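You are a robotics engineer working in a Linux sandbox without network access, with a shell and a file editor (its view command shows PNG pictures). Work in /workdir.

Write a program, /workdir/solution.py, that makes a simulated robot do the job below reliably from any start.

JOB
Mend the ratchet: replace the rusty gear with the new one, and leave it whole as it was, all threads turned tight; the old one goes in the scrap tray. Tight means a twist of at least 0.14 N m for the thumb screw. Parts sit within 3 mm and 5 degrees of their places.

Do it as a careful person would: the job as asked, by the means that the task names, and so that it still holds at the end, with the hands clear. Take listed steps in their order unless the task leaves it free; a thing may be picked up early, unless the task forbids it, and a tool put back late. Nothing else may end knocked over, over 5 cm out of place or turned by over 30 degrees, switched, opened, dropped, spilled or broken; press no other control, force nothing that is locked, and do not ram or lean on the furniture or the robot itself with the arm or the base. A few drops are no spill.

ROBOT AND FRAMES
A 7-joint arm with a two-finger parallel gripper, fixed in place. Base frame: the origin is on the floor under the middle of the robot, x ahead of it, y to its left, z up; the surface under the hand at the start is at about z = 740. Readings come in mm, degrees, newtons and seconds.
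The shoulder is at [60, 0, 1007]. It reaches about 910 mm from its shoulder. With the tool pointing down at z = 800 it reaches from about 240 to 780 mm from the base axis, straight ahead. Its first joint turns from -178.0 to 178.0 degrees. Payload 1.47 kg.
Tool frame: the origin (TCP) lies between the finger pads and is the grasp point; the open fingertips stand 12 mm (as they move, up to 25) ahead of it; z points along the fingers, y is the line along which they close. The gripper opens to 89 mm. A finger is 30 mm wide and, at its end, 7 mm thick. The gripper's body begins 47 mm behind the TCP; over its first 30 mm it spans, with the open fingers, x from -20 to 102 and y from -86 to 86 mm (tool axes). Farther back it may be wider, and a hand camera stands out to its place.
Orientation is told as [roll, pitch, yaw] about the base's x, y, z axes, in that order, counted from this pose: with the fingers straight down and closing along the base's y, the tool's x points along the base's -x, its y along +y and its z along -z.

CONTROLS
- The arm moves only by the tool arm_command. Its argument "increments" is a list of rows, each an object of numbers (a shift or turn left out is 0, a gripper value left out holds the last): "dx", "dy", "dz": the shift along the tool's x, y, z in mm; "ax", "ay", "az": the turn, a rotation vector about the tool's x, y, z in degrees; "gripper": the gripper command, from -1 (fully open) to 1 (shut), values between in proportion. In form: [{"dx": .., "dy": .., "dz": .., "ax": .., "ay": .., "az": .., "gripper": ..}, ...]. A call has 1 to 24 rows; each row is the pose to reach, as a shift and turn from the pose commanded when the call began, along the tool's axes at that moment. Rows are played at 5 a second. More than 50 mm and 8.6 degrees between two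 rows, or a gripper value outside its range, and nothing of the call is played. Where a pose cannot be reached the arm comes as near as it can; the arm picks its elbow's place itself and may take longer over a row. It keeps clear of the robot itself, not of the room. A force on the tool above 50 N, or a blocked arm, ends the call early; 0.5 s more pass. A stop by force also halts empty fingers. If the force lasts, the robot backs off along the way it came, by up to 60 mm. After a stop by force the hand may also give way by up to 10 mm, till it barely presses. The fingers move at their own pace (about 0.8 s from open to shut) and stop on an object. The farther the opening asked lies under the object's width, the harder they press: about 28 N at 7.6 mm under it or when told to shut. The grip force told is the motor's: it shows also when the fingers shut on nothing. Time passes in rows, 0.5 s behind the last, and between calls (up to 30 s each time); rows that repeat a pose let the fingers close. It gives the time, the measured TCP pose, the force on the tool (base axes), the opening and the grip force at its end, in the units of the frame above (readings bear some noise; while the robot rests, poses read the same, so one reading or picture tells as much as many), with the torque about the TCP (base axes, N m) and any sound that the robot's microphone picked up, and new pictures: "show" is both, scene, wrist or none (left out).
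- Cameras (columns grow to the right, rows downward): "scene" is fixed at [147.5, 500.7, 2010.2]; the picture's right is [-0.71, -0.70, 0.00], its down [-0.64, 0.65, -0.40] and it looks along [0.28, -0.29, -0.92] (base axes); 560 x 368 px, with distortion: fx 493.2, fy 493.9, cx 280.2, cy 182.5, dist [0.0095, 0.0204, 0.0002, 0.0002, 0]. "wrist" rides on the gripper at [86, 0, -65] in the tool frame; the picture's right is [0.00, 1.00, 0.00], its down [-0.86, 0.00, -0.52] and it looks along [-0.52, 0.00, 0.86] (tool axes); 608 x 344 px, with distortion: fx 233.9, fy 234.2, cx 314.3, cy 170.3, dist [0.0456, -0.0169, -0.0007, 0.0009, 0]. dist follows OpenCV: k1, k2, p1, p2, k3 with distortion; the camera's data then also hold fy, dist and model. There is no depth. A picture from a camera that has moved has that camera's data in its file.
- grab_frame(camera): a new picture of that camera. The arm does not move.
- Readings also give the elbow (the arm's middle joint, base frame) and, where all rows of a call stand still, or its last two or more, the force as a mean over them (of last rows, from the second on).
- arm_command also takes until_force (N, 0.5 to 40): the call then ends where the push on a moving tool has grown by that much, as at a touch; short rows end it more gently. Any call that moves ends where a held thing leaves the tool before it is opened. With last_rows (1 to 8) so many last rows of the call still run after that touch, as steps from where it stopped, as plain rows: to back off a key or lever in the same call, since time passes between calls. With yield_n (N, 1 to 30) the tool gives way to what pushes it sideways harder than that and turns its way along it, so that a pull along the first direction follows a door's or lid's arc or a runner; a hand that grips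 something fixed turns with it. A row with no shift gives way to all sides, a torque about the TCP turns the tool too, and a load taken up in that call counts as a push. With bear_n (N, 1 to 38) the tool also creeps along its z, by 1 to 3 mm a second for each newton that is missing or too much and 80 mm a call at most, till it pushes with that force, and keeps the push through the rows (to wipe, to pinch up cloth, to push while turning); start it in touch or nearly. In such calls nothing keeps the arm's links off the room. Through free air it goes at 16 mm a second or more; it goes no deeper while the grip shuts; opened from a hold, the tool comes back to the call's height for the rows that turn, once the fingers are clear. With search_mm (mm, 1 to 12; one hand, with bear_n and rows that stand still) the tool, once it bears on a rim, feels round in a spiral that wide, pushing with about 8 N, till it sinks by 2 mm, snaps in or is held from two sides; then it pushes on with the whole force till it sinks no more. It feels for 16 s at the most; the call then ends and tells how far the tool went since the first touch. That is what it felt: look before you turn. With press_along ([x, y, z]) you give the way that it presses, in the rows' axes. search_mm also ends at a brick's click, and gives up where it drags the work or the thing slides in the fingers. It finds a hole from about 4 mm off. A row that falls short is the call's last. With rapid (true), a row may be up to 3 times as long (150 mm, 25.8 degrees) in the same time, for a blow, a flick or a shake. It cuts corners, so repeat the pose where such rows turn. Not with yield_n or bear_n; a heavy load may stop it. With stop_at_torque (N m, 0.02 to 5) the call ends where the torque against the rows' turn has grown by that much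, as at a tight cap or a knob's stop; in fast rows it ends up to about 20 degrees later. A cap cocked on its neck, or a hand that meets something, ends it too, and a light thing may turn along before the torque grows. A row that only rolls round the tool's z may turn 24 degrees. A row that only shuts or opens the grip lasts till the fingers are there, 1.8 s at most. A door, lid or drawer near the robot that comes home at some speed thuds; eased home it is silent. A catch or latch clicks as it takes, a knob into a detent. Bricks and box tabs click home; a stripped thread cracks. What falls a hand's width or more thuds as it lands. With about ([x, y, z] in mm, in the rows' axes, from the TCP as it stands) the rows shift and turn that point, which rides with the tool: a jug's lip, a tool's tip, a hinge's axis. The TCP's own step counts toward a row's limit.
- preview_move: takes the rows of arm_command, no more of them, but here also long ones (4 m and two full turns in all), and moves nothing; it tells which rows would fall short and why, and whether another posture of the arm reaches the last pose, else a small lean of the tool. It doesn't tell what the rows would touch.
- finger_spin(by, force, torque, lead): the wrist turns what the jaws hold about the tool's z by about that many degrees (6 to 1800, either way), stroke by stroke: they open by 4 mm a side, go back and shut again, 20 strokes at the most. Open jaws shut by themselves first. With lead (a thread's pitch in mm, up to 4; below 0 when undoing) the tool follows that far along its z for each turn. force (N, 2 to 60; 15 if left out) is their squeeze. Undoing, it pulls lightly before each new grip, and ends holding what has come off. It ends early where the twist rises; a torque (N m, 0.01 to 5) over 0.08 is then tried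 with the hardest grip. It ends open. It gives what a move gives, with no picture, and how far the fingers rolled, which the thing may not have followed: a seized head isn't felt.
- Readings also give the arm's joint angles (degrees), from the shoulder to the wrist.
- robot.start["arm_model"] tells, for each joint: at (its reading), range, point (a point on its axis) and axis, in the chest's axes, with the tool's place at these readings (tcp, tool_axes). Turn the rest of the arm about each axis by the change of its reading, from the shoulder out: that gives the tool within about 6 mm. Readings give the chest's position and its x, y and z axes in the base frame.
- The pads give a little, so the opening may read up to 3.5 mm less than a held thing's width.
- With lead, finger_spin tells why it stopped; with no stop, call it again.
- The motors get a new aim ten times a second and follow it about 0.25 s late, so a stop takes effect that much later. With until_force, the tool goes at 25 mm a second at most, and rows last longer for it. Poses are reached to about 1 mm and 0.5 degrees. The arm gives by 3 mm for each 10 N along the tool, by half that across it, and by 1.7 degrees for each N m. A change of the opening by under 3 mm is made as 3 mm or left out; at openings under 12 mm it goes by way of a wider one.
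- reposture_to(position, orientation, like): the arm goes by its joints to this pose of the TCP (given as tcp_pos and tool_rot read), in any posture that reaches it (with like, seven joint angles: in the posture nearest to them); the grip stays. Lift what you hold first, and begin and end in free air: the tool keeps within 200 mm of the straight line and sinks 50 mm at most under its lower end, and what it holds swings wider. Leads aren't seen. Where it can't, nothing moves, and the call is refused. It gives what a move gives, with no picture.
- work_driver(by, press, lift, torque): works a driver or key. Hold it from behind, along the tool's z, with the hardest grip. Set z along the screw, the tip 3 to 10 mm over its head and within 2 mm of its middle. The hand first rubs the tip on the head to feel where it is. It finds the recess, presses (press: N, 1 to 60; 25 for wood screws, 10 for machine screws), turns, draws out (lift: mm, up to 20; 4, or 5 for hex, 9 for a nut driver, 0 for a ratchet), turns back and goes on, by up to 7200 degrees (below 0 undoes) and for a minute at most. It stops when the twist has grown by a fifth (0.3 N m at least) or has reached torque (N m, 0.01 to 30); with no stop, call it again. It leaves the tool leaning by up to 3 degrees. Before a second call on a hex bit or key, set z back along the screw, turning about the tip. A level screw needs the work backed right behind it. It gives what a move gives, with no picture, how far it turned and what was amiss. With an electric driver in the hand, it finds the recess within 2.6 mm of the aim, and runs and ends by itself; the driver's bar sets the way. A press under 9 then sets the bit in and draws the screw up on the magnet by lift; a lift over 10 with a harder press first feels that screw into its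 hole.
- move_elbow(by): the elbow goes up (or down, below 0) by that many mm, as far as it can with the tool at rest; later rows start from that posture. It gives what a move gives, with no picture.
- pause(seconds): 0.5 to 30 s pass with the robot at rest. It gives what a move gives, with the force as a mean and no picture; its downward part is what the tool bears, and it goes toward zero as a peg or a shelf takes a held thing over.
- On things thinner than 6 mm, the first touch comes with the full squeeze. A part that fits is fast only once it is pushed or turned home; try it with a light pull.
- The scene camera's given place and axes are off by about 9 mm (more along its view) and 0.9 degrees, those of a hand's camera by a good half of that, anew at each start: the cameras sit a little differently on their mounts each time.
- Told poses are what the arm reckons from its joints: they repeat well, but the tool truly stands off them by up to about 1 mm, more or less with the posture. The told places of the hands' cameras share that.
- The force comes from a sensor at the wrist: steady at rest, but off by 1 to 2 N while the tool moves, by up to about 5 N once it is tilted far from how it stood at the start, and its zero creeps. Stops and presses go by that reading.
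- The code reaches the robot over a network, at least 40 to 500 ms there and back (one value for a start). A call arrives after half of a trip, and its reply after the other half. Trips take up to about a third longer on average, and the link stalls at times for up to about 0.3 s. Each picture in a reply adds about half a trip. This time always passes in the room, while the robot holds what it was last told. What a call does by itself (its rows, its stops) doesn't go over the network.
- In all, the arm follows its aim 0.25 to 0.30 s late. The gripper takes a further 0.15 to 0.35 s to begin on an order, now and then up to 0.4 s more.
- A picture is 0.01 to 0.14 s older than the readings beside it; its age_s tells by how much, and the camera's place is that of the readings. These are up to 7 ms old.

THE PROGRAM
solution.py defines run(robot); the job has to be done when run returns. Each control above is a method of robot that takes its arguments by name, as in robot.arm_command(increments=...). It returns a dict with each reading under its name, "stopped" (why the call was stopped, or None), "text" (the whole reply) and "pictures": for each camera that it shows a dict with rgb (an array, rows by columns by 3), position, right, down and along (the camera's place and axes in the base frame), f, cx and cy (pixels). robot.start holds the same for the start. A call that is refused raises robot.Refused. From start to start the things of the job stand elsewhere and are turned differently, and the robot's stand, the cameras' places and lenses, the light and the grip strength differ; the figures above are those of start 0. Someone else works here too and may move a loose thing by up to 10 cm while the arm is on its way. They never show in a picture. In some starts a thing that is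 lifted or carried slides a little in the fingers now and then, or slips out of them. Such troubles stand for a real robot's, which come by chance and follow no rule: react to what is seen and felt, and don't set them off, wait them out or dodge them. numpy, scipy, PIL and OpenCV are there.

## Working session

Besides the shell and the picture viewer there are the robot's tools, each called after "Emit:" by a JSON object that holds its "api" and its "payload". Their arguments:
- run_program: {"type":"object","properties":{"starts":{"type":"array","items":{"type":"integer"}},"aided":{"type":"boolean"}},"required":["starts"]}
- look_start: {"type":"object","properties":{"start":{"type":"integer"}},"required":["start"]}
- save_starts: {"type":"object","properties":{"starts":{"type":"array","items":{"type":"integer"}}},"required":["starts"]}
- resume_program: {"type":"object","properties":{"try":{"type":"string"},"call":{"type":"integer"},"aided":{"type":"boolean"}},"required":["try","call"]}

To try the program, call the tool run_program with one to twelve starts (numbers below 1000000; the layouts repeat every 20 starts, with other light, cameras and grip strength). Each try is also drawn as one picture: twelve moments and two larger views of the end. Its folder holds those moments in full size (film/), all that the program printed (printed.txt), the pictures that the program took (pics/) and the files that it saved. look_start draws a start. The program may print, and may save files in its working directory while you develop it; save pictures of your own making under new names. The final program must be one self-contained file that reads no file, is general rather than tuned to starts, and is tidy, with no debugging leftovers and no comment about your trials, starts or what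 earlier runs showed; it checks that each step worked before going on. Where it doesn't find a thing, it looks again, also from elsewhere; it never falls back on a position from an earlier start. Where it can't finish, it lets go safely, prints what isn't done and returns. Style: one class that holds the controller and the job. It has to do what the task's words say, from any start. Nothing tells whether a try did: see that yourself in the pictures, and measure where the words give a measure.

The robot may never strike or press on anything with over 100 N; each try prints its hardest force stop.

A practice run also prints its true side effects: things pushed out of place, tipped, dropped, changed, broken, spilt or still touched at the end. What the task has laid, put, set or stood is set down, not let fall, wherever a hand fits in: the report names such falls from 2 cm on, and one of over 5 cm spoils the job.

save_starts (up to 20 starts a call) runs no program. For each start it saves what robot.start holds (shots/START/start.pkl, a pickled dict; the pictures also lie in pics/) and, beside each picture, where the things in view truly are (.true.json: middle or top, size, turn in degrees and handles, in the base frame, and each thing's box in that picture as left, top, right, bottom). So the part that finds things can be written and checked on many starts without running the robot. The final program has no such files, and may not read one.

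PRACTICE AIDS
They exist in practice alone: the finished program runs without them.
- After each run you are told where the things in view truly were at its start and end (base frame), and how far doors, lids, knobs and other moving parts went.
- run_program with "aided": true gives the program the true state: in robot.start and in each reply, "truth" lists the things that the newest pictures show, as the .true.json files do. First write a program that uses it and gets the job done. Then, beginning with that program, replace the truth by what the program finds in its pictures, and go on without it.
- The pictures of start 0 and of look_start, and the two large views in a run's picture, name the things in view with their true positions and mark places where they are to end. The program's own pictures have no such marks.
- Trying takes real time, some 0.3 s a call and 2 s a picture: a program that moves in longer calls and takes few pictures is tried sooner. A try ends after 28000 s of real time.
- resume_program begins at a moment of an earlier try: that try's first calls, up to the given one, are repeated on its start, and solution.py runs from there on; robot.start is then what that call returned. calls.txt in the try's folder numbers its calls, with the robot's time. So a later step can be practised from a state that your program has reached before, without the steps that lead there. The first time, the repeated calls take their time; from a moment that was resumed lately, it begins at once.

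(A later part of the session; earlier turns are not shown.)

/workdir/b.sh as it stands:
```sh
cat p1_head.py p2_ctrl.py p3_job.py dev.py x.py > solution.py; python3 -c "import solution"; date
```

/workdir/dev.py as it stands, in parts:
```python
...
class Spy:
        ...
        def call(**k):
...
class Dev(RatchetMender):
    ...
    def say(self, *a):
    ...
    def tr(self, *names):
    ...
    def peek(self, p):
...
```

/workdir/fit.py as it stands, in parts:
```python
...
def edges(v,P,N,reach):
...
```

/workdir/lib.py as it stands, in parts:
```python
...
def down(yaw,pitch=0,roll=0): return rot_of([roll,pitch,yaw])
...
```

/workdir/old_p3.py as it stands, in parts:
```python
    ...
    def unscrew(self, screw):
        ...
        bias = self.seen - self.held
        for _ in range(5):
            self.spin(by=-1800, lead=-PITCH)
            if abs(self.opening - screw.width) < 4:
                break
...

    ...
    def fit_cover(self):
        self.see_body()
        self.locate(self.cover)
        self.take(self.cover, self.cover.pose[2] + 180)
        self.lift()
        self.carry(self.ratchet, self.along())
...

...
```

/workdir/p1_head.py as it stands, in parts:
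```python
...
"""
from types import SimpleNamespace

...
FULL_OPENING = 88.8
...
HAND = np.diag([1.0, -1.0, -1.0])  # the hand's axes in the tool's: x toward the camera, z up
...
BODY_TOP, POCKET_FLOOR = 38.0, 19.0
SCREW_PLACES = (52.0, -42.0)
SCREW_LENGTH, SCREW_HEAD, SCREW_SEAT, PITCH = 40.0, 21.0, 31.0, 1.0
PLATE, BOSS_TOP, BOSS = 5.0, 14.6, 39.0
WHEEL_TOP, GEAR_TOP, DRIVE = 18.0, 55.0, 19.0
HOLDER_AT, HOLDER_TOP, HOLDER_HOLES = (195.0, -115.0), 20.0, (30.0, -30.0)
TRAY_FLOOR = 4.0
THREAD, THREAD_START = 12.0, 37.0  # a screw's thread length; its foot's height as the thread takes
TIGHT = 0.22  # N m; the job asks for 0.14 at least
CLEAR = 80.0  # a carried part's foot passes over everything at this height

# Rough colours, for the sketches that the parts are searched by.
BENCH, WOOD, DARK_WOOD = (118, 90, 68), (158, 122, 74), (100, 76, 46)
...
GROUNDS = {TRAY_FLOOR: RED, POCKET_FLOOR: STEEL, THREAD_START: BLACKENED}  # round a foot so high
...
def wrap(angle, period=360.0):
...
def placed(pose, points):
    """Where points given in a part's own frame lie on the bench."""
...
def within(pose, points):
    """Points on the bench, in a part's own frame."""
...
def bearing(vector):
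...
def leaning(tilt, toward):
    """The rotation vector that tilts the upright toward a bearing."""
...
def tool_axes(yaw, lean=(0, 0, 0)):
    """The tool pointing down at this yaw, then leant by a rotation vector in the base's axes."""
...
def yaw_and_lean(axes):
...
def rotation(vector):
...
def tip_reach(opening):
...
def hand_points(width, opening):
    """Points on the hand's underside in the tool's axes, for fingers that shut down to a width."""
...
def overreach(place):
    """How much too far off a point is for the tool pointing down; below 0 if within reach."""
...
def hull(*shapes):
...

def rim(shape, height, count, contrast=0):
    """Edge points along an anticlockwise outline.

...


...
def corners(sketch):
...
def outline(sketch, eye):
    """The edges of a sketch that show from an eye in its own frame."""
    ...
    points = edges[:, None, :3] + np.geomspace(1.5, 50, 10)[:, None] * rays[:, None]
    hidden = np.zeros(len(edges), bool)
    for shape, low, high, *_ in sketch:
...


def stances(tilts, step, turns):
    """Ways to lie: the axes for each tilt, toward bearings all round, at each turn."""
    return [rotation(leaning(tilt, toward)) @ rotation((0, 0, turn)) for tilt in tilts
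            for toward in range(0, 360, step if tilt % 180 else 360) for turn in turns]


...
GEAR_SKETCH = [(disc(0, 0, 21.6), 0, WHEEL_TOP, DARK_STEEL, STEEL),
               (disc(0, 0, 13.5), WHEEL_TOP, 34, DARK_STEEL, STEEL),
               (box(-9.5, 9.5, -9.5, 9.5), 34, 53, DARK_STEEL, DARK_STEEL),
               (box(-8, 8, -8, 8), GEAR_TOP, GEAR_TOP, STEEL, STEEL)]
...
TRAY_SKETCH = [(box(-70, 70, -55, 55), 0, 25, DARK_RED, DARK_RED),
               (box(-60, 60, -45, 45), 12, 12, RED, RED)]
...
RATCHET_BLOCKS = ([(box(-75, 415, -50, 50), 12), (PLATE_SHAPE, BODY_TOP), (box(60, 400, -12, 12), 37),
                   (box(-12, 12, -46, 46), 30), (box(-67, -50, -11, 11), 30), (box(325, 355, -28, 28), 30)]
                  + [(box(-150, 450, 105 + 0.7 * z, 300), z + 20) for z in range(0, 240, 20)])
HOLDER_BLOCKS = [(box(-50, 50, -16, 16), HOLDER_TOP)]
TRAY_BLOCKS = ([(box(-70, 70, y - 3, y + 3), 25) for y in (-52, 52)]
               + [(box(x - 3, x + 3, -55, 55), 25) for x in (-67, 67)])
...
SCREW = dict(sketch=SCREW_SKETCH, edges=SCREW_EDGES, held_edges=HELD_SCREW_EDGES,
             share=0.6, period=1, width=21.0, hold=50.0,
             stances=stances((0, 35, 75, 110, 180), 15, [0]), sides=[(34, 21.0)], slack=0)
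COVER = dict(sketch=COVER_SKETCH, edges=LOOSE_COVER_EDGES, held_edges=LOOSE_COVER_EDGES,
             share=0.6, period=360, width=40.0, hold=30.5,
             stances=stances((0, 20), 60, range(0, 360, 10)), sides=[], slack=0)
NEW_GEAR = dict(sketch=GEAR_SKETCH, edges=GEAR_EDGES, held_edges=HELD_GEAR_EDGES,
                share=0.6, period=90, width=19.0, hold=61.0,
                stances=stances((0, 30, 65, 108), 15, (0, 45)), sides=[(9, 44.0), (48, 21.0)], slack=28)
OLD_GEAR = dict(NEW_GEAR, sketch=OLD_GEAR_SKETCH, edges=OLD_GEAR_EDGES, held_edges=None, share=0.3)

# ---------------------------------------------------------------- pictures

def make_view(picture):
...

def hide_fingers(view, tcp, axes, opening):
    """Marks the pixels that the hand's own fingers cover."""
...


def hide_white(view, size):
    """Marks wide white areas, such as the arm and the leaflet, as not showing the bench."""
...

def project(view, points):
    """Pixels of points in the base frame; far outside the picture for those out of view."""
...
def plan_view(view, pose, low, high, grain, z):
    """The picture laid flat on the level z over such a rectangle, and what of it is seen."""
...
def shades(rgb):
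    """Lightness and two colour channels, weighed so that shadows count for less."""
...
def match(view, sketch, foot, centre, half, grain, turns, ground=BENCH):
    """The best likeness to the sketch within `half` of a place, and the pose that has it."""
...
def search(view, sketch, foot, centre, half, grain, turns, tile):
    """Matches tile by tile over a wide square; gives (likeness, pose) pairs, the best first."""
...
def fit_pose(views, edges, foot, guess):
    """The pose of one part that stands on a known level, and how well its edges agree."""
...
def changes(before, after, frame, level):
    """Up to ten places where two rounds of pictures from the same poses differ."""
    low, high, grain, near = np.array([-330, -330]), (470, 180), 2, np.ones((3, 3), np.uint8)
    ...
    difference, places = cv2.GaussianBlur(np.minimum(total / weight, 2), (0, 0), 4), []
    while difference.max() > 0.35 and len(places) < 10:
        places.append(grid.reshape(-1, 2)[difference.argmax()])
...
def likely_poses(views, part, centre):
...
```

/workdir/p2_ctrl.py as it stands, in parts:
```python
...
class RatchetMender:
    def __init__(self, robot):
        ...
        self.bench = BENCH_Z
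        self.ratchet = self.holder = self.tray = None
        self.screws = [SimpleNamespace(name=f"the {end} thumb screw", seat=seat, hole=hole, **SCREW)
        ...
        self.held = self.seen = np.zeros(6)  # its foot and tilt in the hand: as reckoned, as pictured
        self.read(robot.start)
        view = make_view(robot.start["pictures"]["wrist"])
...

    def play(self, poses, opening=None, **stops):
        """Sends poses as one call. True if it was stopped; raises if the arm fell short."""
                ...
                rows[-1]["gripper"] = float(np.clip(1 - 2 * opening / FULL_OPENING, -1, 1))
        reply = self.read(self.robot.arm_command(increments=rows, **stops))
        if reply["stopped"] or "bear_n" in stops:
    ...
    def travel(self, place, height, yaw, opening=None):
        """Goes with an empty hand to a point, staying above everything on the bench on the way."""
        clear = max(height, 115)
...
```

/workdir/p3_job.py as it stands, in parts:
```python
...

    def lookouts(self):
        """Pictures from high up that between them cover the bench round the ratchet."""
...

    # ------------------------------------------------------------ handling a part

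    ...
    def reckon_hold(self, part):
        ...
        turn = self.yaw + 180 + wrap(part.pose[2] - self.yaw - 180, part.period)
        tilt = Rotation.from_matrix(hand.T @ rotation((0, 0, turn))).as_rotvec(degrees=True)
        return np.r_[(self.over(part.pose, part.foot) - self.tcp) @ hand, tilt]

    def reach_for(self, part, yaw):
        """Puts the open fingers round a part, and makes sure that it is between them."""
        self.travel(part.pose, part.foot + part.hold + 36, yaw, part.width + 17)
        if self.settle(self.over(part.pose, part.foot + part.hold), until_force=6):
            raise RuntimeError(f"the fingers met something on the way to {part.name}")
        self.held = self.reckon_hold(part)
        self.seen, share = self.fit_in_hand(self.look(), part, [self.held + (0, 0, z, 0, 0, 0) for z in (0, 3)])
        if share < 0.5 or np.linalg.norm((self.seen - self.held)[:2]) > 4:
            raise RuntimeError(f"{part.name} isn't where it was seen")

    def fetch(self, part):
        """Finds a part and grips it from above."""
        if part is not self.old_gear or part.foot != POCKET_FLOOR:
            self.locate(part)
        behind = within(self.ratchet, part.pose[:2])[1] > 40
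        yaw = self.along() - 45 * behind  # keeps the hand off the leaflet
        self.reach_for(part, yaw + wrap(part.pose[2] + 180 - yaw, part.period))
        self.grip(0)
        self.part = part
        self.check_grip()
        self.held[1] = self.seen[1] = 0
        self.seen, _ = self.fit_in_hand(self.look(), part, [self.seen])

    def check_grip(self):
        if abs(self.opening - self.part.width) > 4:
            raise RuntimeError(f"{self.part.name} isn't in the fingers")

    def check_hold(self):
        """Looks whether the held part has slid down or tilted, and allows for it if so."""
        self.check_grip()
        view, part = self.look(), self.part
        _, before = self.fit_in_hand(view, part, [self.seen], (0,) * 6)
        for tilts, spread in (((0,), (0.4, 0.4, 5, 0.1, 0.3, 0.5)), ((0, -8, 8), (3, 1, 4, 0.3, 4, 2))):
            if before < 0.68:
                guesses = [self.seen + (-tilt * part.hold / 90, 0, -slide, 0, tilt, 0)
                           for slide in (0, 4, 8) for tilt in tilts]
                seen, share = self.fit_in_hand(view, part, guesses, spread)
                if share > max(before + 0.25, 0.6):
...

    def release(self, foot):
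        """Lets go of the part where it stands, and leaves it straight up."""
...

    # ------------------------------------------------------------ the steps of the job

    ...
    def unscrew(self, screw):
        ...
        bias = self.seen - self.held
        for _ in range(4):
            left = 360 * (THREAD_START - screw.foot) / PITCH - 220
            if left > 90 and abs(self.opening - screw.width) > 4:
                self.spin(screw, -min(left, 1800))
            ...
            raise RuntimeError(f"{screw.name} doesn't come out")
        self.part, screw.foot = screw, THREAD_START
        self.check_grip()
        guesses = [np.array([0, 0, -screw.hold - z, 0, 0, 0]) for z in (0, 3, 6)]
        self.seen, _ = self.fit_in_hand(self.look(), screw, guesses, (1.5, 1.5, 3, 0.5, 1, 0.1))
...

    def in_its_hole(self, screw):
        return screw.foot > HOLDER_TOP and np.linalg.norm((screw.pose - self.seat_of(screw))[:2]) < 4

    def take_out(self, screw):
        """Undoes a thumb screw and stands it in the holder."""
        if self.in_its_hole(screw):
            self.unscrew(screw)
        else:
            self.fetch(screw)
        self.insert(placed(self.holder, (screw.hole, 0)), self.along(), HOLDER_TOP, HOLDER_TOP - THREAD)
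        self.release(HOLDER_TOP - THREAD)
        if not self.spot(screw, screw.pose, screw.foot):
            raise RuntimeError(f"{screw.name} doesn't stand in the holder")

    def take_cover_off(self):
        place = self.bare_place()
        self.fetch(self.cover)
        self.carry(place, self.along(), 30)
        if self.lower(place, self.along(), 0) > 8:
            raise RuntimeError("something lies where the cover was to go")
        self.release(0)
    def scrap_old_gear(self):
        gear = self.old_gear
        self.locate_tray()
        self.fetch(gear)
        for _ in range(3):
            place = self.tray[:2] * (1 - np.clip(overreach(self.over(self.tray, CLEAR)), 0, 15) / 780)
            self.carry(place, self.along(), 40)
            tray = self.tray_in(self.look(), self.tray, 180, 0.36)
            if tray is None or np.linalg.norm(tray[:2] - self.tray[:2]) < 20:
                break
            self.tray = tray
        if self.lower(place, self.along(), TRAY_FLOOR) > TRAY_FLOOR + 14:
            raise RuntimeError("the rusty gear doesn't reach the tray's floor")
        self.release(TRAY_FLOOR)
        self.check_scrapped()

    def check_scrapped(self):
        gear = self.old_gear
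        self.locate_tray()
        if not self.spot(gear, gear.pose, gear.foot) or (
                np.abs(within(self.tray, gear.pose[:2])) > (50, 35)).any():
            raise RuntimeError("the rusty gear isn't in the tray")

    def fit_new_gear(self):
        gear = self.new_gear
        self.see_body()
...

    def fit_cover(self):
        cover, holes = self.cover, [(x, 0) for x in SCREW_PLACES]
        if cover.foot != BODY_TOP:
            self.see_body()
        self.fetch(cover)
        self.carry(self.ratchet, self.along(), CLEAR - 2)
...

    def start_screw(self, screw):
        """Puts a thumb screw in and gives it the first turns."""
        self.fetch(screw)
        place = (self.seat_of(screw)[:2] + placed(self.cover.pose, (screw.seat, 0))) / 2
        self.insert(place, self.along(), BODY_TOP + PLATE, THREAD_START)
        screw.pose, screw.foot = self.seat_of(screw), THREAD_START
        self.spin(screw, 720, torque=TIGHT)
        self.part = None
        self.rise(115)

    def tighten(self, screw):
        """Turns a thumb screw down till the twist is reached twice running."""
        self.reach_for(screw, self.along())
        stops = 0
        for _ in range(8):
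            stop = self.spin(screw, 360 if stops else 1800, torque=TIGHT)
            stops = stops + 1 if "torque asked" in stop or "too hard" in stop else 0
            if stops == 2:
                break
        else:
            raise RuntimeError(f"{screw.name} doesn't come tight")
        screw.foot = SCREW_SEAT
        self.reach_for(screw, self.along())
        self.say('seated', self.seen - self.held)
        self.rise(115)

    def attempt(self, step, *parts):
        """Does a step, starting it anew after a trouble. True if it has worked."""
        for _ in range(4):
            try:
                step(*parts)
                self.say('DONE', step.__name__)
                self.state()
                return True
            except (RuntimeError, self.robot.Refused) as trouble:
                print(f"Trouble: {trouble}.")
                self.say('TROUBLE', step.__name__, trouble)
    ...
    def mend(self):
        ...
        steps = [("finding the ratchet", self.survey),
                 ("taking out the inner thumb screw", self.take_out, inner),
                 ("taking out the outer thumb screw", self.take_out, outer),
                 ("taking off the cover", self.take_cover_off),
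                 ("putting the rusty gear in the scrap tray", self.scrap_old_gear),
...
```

```bash
cd /workdir && python3 - <<'E'
def edit(f):
    global s; s=open(f).read()
def rep(a,b):
    global s
    assert s.count(a)==1,(s.count(a),a)
    s=s.replace(a,b)
def cut(a,b,new):
    global s
    i=s.index(a); j=s.index(b,i); s=s[:i]+new+s[j:]
edit('p1_head.py')
rep('''def rim(shape, height, count, contrast=0):''','''def inside(shape, points, margin):
    """Which points lie within a margin round a convex, anticlockwise outline."""
    sides = np.roll(shape, -1, axis=0) - shape
    normals = np.c_[sides[:, 1], -sides[:, 0]] / np.linalg.norm(sides, axis=1, keepdims=True)
    return (points[..., :2] @ normals.T < (shape * normals).sum(1) + margin).all(-1)


def rim(shape, height, count, contrast=0):''')
cut('''    hidden = np.zeros(len(edges), bool)''','''

def stances''','''    hidden = [inside(shape, points, -0.6) & (low < points[..., 2]) & (points[..., 2] < high)
              for shape, low, high, *_ in sketch]
    return edges[~np.any(hidden, axis=(0, 2))]
''')
cut('def hide_fingers','def hide_white','''def hide(view, points):
    """Marks the pixels that a thing with these corners covers."""
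    cv2.fillConvexPoly(view.free, np.round(hull(project(view, points))).astype(np.int32), 0)


def hide_fingers(view, tcp, axes, opening):
    """Marks the pixels that the hand's own fingers cover."""
    near, tip = opening / 2 - 1.5, tip_reach(opening) + 1.5
    finger = ((near, tip), (near + 11, tip), (near, -25), (near + 30, -25))
    for side in (-1, 1):
        hide(view, tcp + np.array([(x, side * y, z) for x in (-17, 17) for y, z in finger]) @ axes.T)
    view.free[int(project(view, tcp + axes @ (17, 0, -22))[1]):] = 0
    return view


''')
rep('"""Up to ten places where two rounds','"""Places where two rounds')
rep("len(places) < 10","len(places) < 25")
rep('''CLEAR = 80.0''','''MOST_LEAN = 62.0  # of the tool near the bench, with the camera on top
CLEAR = 80.0''')
rep('''# Rough colours''','''# Places in the ratchet's frame: for pictures from high up, and for putting things down.
LOOKOUTS = ((-20, -60), (-170, -70), (150, -130), (300, -130))
FAR_LOOKOUTS = ((-320, -150), (-80, -230), (460, -120), (100, 20))
PARKING = ((190, -210), (340, -210), (50, -220))

# Rough colours''')
open('p1_head.py','w').write(s)

edit('p2_ctrl.py')
cut('        self.ratchet = self.holder = self.tray = None','        self.read(robot.start)','''        self.ratchet = self.holder = self.tray = self.first_views = None
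        self.screws = [loose_part(f"the {end} thumb screw", SCREW, seat=seat, hole=hole)
                       for end, seat, hole in zip(("inner", "outer"), SCREW_PLACES, HOLDER_HOLES)]
        self.cover = loose_part("the cover", COVER)
        self.old_gear = loose_part("the rusty gear", OLD_GEAR)
        self.new_gear = loose_part("the new gear", NEW_GEAR)
        self.parts = self.screws + [self.cover, self.old_gear, self.new_gear]
        self.part, self.width = None, 0.0  # what the hand holds, and at which opening
        self.held = self.seen = np.zeros(6)  # its foot and tilt in the hand: as reckoned, as pictured
''')
cut('    def play(self','        reply = self.read(self.robot.arm_command','''    def row(self, place, axes):
        """A pose as the controller takes it."""
        shift = self.aim_axes.T @ (place - self.aim)
        turn = Rotation.from_matrix(self.aim_axes.T @ axes).as_rotvec(degrees=True)
        return dict(zip(("dx", "dy", "dz", "ax", "ay", "az"), map(float, np.r_[shift, turn])))

    def in_reach(self, *poses):
        return "would fall short" not in self.robot.preview_move(increments=[self.row(*p) for p in poses])

    def play(self, poses, opening=None, **stops):
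        """Sends poses as one call. True if it was stopped; raises if the arm fell short."""
        rows = [self.row(*pose) for pose in poses]
        if opening is not None:
            rows[0]["gripper"] = float(np.clip(1 - 2 * opening / FULL_OPENING, -1, 1))
''')
rep('''        """Goes with an empty hand to a point, staying above everything on the bench on the way."""''','''        """Goes to a point, staying above everything on the bench on the way."""''')
open('p2_ctrl.py','w').write(s)

edit('p1_head.py')
rep('''# ---------------------------------------------------------------- pictures
''','''def loose_part(name, model, **more):
    """A part and where it was last known: its foot's pose and height, and its lean.

    It is astray when it has been lost or doesn't stand upright.
    """
    return SimpleNamespace(name=name, pose=None, foot=0.0, lean=np.zeros(3), astray=False, **model, **more)


# ---------------------------------------------------------------- pictures
''')
open('p1_head.py','w').write(s)

edit('p3_job.py')
cut('    def lookouts(self):','    # ------------------------------------------------------------ handling a part','''    def lookouts(self, places=LOOKOUTS):
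        """Pictures from high up that between them cover the bench round the ratchet."""
        for place in places:
            yield self.look_at(placed(self.ratchet, place), 300, self.along())

    def take_stock(self):
        """Finds the tray and the new gear, and keeps the pictures to tell later changes by."""
        self.first_views = list(self.lookouts())
        self.locate_tray(self.first_views)
        for view in chain(self.first_views, self.lookouts(FAR_LOOKOUTS)):
            found = search(view, GEAR_SKETCH, self.bench, placed(self.ratchet, (40, -70)), 450, 2.5,
                           np.arange(0, 90, 20), 45)
            self.say('stock', [(round(s, 2), within(self.ratchet, p[:2]).round()) for s, p in found[:3]])
            if any(score > 0.55 and self.spot(self.new_gear, pose, 0) for score, pose in found[:2]):
                return
        raise RuntimeError("the new gear can't be found")

    def tray_in(self, view, centre, half, least):
        score, pose = search(view, TRAY_SKETCH, self.bench, centre, half, 4, np.arange(0, 180, 10), 90)[0]
        self.say('tray', score, pose)
        self.tr('scrap tray')
        return pose if score > least else None

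    def locate_tray(self, views=()):
        for view in chain(views, self.lookouts(LOOKOUTS + FAR_LOOKOUTS)):
            tray = self.tray_in(view, placed(self.ratchet, (-100, -60)), 360, 0.45)
            if tray is not None:
                self.tray = tray
                return
        raise RuntimeError("the scrap tray can't be found")

    def bare_place(self):
        """A place on the robot's side of the holder where nothing lies on the bench."""
        view = self.look_at(placed(self.ratchet, (330, -200)), 260, self.along())

        def clutter(place):
            image, seen = plan_view(view, np.r_[place, self.ratchet[2]], (-70, -55), (85, 55), 3, self.bench)
            colours = shades(image)[seen]
            if seen.mean() < 0.8:
                return np.inf
            self.say('clutter', np.percentile(np.linalg.norm(colours - np.median(colours, 0), axis=1), 99))
            return max(12, np.percentile(np.linalg.norm(colours - np.median(colours, 0), axis=1), 99))

        return min(placed(self.ratchet, PARKING), key=clutter)

    def spot(self, part, pose, foot):
        """Looks closely for an upright part near a pose, and notes it. True if it is there."""
        view, level = self.look_at(pose, 115, self.along(), back=15), self.bench + foot
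        fitted, share = fit_pose([view], part.edges, level, pose)
        self.say('spot', part.name, fitted, share)
        if share < 0.68:
            ground = GROUNDS.get(foot, BENCH)
            score, pose = match(view, part.sketch, level, pose, 70, 2, np.arange(0, part.period, 10), ground)
            _, pose = match(view, part.sketch, level, pose, 6, 1, pose[2] + np.arange(-6, 7, 3), ground)
            fitted, share = fit_pose([view], part.edges, level, pose)
            self.say('  or', score, fitted, share)
            self.tr(part)
            if score < 0.45 or share < part.share:
                part.astray = True
                return False
        part.pose, part.foot, part.lean, part.astray = fitted, foot, np.zeros(3), False
        self.tr(part)
        return True

    def study(self, part, place):
        """Looks from three sides for a part that may lie any way; gives the best fit."""
        frame = np.r_[place[:2], self.ratchet[2]]
        views = [self.look_at(placed(frame, shift), 130, self.along(quarter))
                 for quarter, shift in ((1, (20, 0)), (1, (-60, -100)), (3, (-20, 0)))]
        for twin in self.parts:
            if twin is not part and twin.stances is part.stances:
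                points = corners(twin.sketch)
                for view in views:
                    hide(view, np.c_[placed(twin.pose, 1.2 * points[:, :2]), points[:, 2] + twin.foot + self.bench])
        fits = [fit_free_pose(views, part.sketch, *pose)
                for pose in likely_poses(views, part, self.over(place, 0))[:16]]
        return max(((share * ((corners(part.sketch) @ axes[2]).min() + foot[2] > self.bench - 4), foot, axes)
                    for share, foot, axes in fits), key=lambda fit: fit[0])

    def leads(self, part):
        """Places to look for a part: where it was last, then where the bench has changed."""
        yield part.pose[:2]
        places = changes(self.first_views, self.lookouts(), self.ratchet, self.bench + 12)
        others = np.array([other.pose[:2] for other in self.parts if other is not part])
        places.sort(key=lambda place: np.linalg.norm(place - part.pose[:2])
                    + 100 * (np.linalg.norm(others - place, axis=1).min() < 35))
        self.say('leads', within(self.ratchet, part.pose[:2]), [within(self.ratchet, p).round() for p in places])
        yield from places[:8]
        yield self.ratchet[:2]

    def seek(self, part):
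        """Finds a part that is astray, and notes how it lies."""
        fits = []
        for place in self.leads(part):
            fits.append(self.study(part, place))
            self.say('study', within(self.ratchet, place), fits[-1][0], fits[-1][1], np.degrees(np.arccos(fits[-1][2][2, 2])))
            if fits[-1][0] > 0.64:
                break
        share, foot, axes = max(fits, key=lambda fit: fit[0])
        self.tr(part)
        if share < 0.48:
            raise RuntimeError(f"{part.name} can't be found")
        tilt = np.degrees(np.arccos(np.clip(axes[2, 2], -1, 1)))
        part.astray = tilt > 5
        part.lean = leaning(tilt * part.astray, bearing(axes[:, 2]))
        part.pose = np.r_[foot[:2], bearing(rotation(part.lean).T @ axes[:, 0])]
        part.foot = foot[2] - self.bench

    def locate(self, part):
        """Finds a part, and stands it up if it has toppled."""
        for _ in range(4):
            if not part.astray and self.spot(part, part.pose, part.foot):
                return
            self.seek(part)
            if np.linalg.norm(part.lean) < 40 or not part.sides:
                return
            self.stand_up(part)
        raise RuntimeError(f"{part.name} doesn't stay upright")

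    def stands_at(self, part, place, foot):
        return not part.astray and np.linalg.norm(part.pose[:2] - place[:2]) < 4 and abs(part.foot - foot) < 9

    def shortfall(self, part, place, axes, width, opening):
        """How much higher than a pose the tool has to be to keep off all things but the part."""
        points = place + hand_points(width, opening) @ axes.T
        blocks = [(pose, *block) for pose, blocks in (
            (self.ratchet, RATCHET_BLOCKS), (self.holder, HOLDER_BLOCKS), (self.tray, TRAY_BLOCKS))
            for block in blocks]
        blocks += [(other.pose, shape, other.foot + top) for other in self.parts if other is not part
                   for shape, _, top, *_ in other.sketch]
        ground = np.max([top * inside(placed(pose, shape), points, 1.5) for pose, shape, top in blocks], 0)
        return max((self.bench + ground + 1 - points[:, 2]).max(), 0)

''')
rep('''        tilt = Rotation.from_matrix(hand.T @ rotation((0, 0, turn))).as_rotvec(degrees=True)
        return np.r_[(self.over(part.pose, part.foot) - self.tcp) @ hand, tilt]
''','''        tilt = Rotation.from_matrix(hand.T @ rotation(part.lean) @ rotation((0, 0, turn)))
        return np.r_[(self.over(part.pose, part.foot) - self.tcp) @ hand, tilt.as_rotvec(degrees=True)]

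    def grip_pose(self, part, yaw, back=0):
        """The tool's place and axes for gripping a part along its axis, or `back` mm short of that."""
        axes = tool_axes(yaw, part.lean)
        return self.over(part.pose, part.foot) - (part.hold + back) * axes[:, 2], axes
''')
cut('    def reach_for(self','    def check_hold(self','''    def reach_for(self, part, yaw):
        """Puts the open fingers round a part, and makes sure that it is between them."""
        (above, _), (place, axes) = self.grip_pose(part, yaw, 36), self.grip_pose(part, yaw)
        self.travel(above, max(above[2] - self.bench, 115), yaw, part.width + 17)
        self.move(above, axes)
        if self.settle(place, until_force=6):
            self.move(self.aim - axes[:, 2])
        self.held = self.reckon_hold(part)
        guesses = [self.held + (0, 0, z, 0, 0, 0) for z in (0, 3)]
        self.seen, share = self.fit_in_hand(self.look(), part, guesses)
        if share < 0.5 or np.linalg.norm([(self.seen - self.held)[:2], (self.tcp - place)[1:]], axis=1).max() > 4:
            part.astray = True
            raise RuntimeError(f"{part.name} isn't as it was seen")

    def fetch(self, part):
        """Grips a part along its axis, from a side where the hand has room."""
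        behind = within(self.ratchet, part.pose[:2])[1] > 40
        yaw = self.along() - 45 * behind  # keeps the hand off the leaflet
        yaw += wrap(part.pose[2] + 180 - yaw, part.period)
        yaws = yaw + np.array([0, 90, -90, 180] + [45, -45, 135] * (part.period != 90))
        self.say('room', [round(self.shortfall(part, *self.grip_pose(part, y), part.width, part.width + 17), 1) for y in yaws])
        self.reach_for(part, min(yaws, key=lambda yaw: max(
            2, self.shortfall(part, *self.grip_pose(part, yaw), part.width, part.width + 17))))
        self.take(part, part.width)
        self.held[1] = self.seen[1] = 0
        self.seen, _ = self.fit_in_hand(self.look(), part, [self.seen])

    def take(self, part, width):
        self.grip(0)
        self.part, self.width = part, width
        self.check_grip()

    def check_grip(self):
        if abs(self.opening - self.width) > 4:
            raise RuntimeError(f"{self.part.name} isn't in the fingers")

''')
rep('''        self.check_grip()
        view, part = self.look(), self.part
''','''        self.check_grip()
        if self.seen is None:
            return
        view, part = self.look(), self.part
''')
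cut('    def release(self','    # ------------------------------------------------------------ the steps','''    def release(self, foot, astray=False):
        """Lets go of the part where it stands, and draws the hand straight back."""
        part, self.part = self.part, None
        part.pose = np.r_[self.foot[:2], self.yaw + 180 + self.held[5]]
        part.foot, part.lean, part.astray = foot, np.zeros(3), astray
        self.grip(self.opening + 17)
        self.move(self.aim - 35 * self.aim_axes[:, 2])

    def free_hand(self):
        """After a trouble: puts back what the hand still holds, and leaves it open and clear."""
        part = self.part
        self.read(self.robot.pause(seconds=2))
        if part is not None and self.opening > 4:
            try:
                self.move(self.aim + (0, 0, 2))
                self.insert(part.pose, self.yaw, part.foot + 20, part.foot)
            except RuntimeError:
                self.move(self.aim - (0, 0, self.foot[2] + 6), step=3, until_force=4)
            self.release(part.foot, astray=True)
        elif part is not None:
            self.part, part.astray, part.pose = None, True, np.r_[self.foot[:2], 0]
        if self.height < 115:
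            self.grip(max(self.opening, 38))
            self.rise(115, until_force=15)

    # ------------------------------------------------------------ standing up a toppled part

    def side_grips(self, part):
        """Ways to grip a toppled part from above: their cost, the tool's pose, the width.

        A grip is the better the deeper it is and the less the tool must lean to right the part.
        """
        axis, foot = rotation(part.lean)[:, 2], self.over(part.pose, part.foot)
        yaws = bearing(-axis) + np.arange(0, 360, 20 if axis[2] < -0.98 else 180)
        for (height, width), yaw, lean, aside in product(part.sides, yaws, (0, 14, 25, -20), (0, -8, 8)):
            axes = tool_axes(yaw, leaning(lean, yaw + 180))
            place = foot + height * axis - axes @ (aside, 0, tip_reach(width) - 10)
            higher = self.shortfall(part, place, axes, width, part.breadth + 12)
            tilt = bearing((axis @ axes @ HAND)[::-2]) - part.slack
            cost = (0.3 * higher ** 2 + abs(aside) / 2 + abs(lean) / 10 + 3 * max(overreach(place), 0)
                    + (0.6 * tilt if -part.slack < tilt < MOST_LEAN else 60) + height * part.slack / 50)
            yield cost, place + (0, 0, higher), axes, height, width

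    def stand_up(self, part):
        """Picks up a toppled part and stands it up, or else lays it where it is easier to grip."""
        spare = self.bare_place()
        cost, place, axes, height, width = min(self.side_grips(part), key=lambda grip: grip[0])
        self.say('side grip', cost, place, yaw_and_lean(axes), height, width)
        self.travel(place, 125, yaw_and_lean(axes)[0], part.breadth + 12)
        self.move(self.aim, axes)
        self.move(place + (0, 0, 12), step=5, until_force=4)
        if self.settle(place, step=3, until_force=4):
            self.move(self.aim + (0, 0, 1))
        hand = self.axes @ HAND
        tilt = bearing((rotation(part.lean)[:, 2] @ hand)[::-2])
        x, _, z = (self.over(part.pose, part.foot) - self.tcp) @ hand
        self.held, self.seen = np.array([x, 0, z, 0, tilt, 0]), None
        self.say('side hold', self.held, self.held[:3] + height * rotation(self.held[3:])[:, 2])
        self.tr(part)
        self.take(part, width)
        self.peek(part)
        firm = z + height * np.cos(np.radians(tilt)) > 2 - tip_reach(width)
        standing = firm and 0 < tilt < MOST_LEAN + part.slack
        if standing and not part.slack:
            try:
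                hole = placed(self.holder, (part.hole, 0))
                self.insert(hole, self.turn_to_lean(hole), HOLDER_TOP, HOLDER_TOP - THREAD)
                return self.release(HOLDER_TOP - THREAD)
            except RuntimeError as trouble:
                self.check_grip()
                print(f"Trouble: {trouble}.")
                standing = False
        self.lay_down(spare, min(tilt, MOST_LEAN) if standing else MOST_LEAN * (abs(tilt) > 135))

    def turn_to_lean(self, place):
        """Takes the held part over a place; gives a yaw at which the tool can lean as needed there."""
        for turn in (-45, -15, -75):
            self.travel(place, 125, self.ratchet[2] + turn + 180 * (self.held[4] < 0))
            self.check_grip()
            if self.in_reach(*(self.pose_for(place, height, self.yaw) for height in (CLEAR, 0))):
                return self.yaw
        raise RuntimeError(f"the arm can't lean far enough to stand up {self.part.name}")

    def lay_down(self, place, lean):
        """Sets a part that is gripped from the side on the bench, with the tool leaning."""
        lowest = (corners(self.part.sketch) @ rotation((0, self.held[4] - lean, 0))[2]).min()
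        self.held = np.r_[self.held[:3] + lowest * rotation((0, lean, 0))[:, 2], 0, lean, 0]
        yaw = self.turn_to_lean(place)
        self.carry(place, yaw, 30)
        self.lower(place, yaw, 0)
        self.release(0, astray=True)

''')
rep('''        self.part, screw.foot = screw, THREAD_START
        self.check_grip()
''','''        self.part, self.width, screw.foot = screw, screw.width, THREAD_START
        self.check_grip()
''')
cut('    def in_its_hole','    def take_cover_off','''    def in_its_hole(self, screw):
        return self.stands_at(screw, self.seat_of(screw), THREAD_START)

    def take_out(self, screw):
        """Undoes a thumb screw and stands it in the holder."""
        hole, foot = placed(self.holder, (screw.hole, 0)), HOLDER_TOP - THREAD
        if not self.in_its_hole(screw):
            self.locate(screw)
        if self.stands_at(screw, hole, foot):
            return
        if self.in_its_hole(screw):
            self.unscrew(screw)
        else:
            self.fetch(screw)
        self.insert(hole, self.along(), HOLDER_TOP, foot)
        self.release(foot)
        if not self.spot(screw, screw.pose, foot) or not self.stands_at(screw, hole, foot):
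            raise RuntimeError(f"{screw.name} doesn't stand in the holder")

''')
rep('''        self.fetch(self.cover)
        self.carry(place, self.along(), 30)''','''        self.locate(self.cover)
        self.fetch(self.cover)
        self.carry(place, self.along(), 30)''')
rep('''        self.locate_tray()
        self.fetch(gear)
        for _ in range(3):''','''        self.locate_tray()
        if not self.stands_at(gear, self.ratchet, POCKET_FLOOR):
            if self.scrapped():
                return
            self.locate(gear)
        self.fetch(gear)
        for _ in range(3):''')
cut('''        self.check_scrapped()''','    def fit_cover','''        self.locate_tray()
        if not self.scrapped():
            raise RuntimeError("the rusty gear isn't in the tray")

    def scrapped(self):
        """Looks whether the rusty gear stands or lies on the tray's floor."""
        gear = self.old_gear
        if gear.astray or not self.spot(gear, gear.pose, gear.foot):
            self.seek(gear)
        middle = np.r_[gear.pose[:2], gear.foot] + rotation(gear.lean)[:, 2] * WHEEL_TOP
        return (np.abs(within(self.tray, middle[:2])) < (56, 41)).all() and middle[2] < TRAY_FLOOR + 26

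    def fit_new_gear(self):
        gear = self.new_gear
        self.see_body()
        self.locate(gear)
        self.fetch(gear)
        self.insert(self.ratchet, self.along(), BODY_TOP, POCKET_FLOOR)
        self.release(POCKET_FLOOR)
        if not self.spot(gear, gear.pose, gear.foot) or not self.stands_at(gear, self.ratchet, POCKET_FLOOR):
            raise RuntimeError("the new gear doesn't sit in the ratchet")

''')
rep('''        if cover.foot != BODY_TOP:
            self.see_body()
        self.fetch(cover)''','''        if cover.foot == 0 and not cover.astray:
            self.see_body()
        self.locate(cover)
        self.fetch(cover)''')
cut('    def start_screw','    def attempt','''    def start_screw(self, screw):
        """Puts a thumb screw in and gives it the first turns."""
        self.locate(screw)
        if self.in_its_hole(screw):
            self.reach_for(screw, self.along())
        else:
            self.fetch(screw)
            place = (self.seat_of(screw)[:2] + placed(self.cover.pose, (screw.seat, 0))) / 2
            self.insert(place, self.along(), BODY_TOP + PLATE, THREAD_START)
        screw.pose, screw.foot, screw.lean, screw.astray = self.seat_of(screw), THREAD_START, np.zeros(3), False
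        self.spin(screw, 720, torque=TIGHT)
        self.part = None
        self.rise(115)

    def tighten(self, screw):
        """Turns a thumb screw down till the twist is reached twice running, and checks its height."""
        if not self.in_its_hole(screw):
            self.start_screw(screw)
        self.reach_for(screw, self.along())
        stops = 0
        for _ in range(7):
            if stops < 2:
                stop = self.spin(screw, 360 if stops else 1800, torque=TIGHT)
                stops = stops + 1 if "torque asked" in stop or "too hard" in stop else 0
        screw.foot = SCREW_SEAT
        self.reach_for(screw, self.along())
        proud = (self.seen - self.held)[2]
        self.say('seated', self.seen - self.held)
        self.rise(115)
        if proud > 1.5:
            screw.foot += proud
            self.take_out(screw)
        if proud > 1.5 or stops < 2:
            raise RuntimeError(f"{screw.name} doesn't come tight on the cover")

''')
rep("for _ in range(4):\n            try:\n                step","for _ in range(5):\n            try:\n                step")
rep('''                 ("taking out the inner thumb screw", self.take_out, inner),
                 ("taking out the outer thumb screw", self.take_out, outer),
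''','''                 ("finding the tray and the new gear", self.take_stock),
                 ("taking out the outer thumb screw", self.take_out, outer),
                 ("taking out the inner thumb screw", self.take_out, inner),
''')
open('p3_job.py','w').write(s)
edit('p1_head.py')
rep("from types import SimpleNamespace","from itertools import chain, product\nfrom types import SimpleNamespace")
rep("sides=[(34, 21.0)], slack=0)","sides=[(34, 21.0)], breadth=21, slack=0)")
rep("sides=[], slack=0)","sides=[])")
rep("sides=[(9, 44.0), (48, 21.0)], slack=28)","sides=[(9, 44.0), (48, 22.0)], breadth=44, slack=28)")
open('p1_head.py','w').write(s)
E
grep -n "parts()" dev.py
```

```text
55:        st['parts'] = [(r(getattr(p, 'pose', None)), r(getattr(p, 'foot', 0))) for p in self.parts()]
56:        st['part'] = [i for i, p in enumerate(self.parts()) if p is self.part]
66:                for p, (pose, foot) in zip(self.parts(), v): p.pose, p.foot = A(pose), foot
69:            elif k == 'part': self.part = self.parts()[v[0]] if v else None
```

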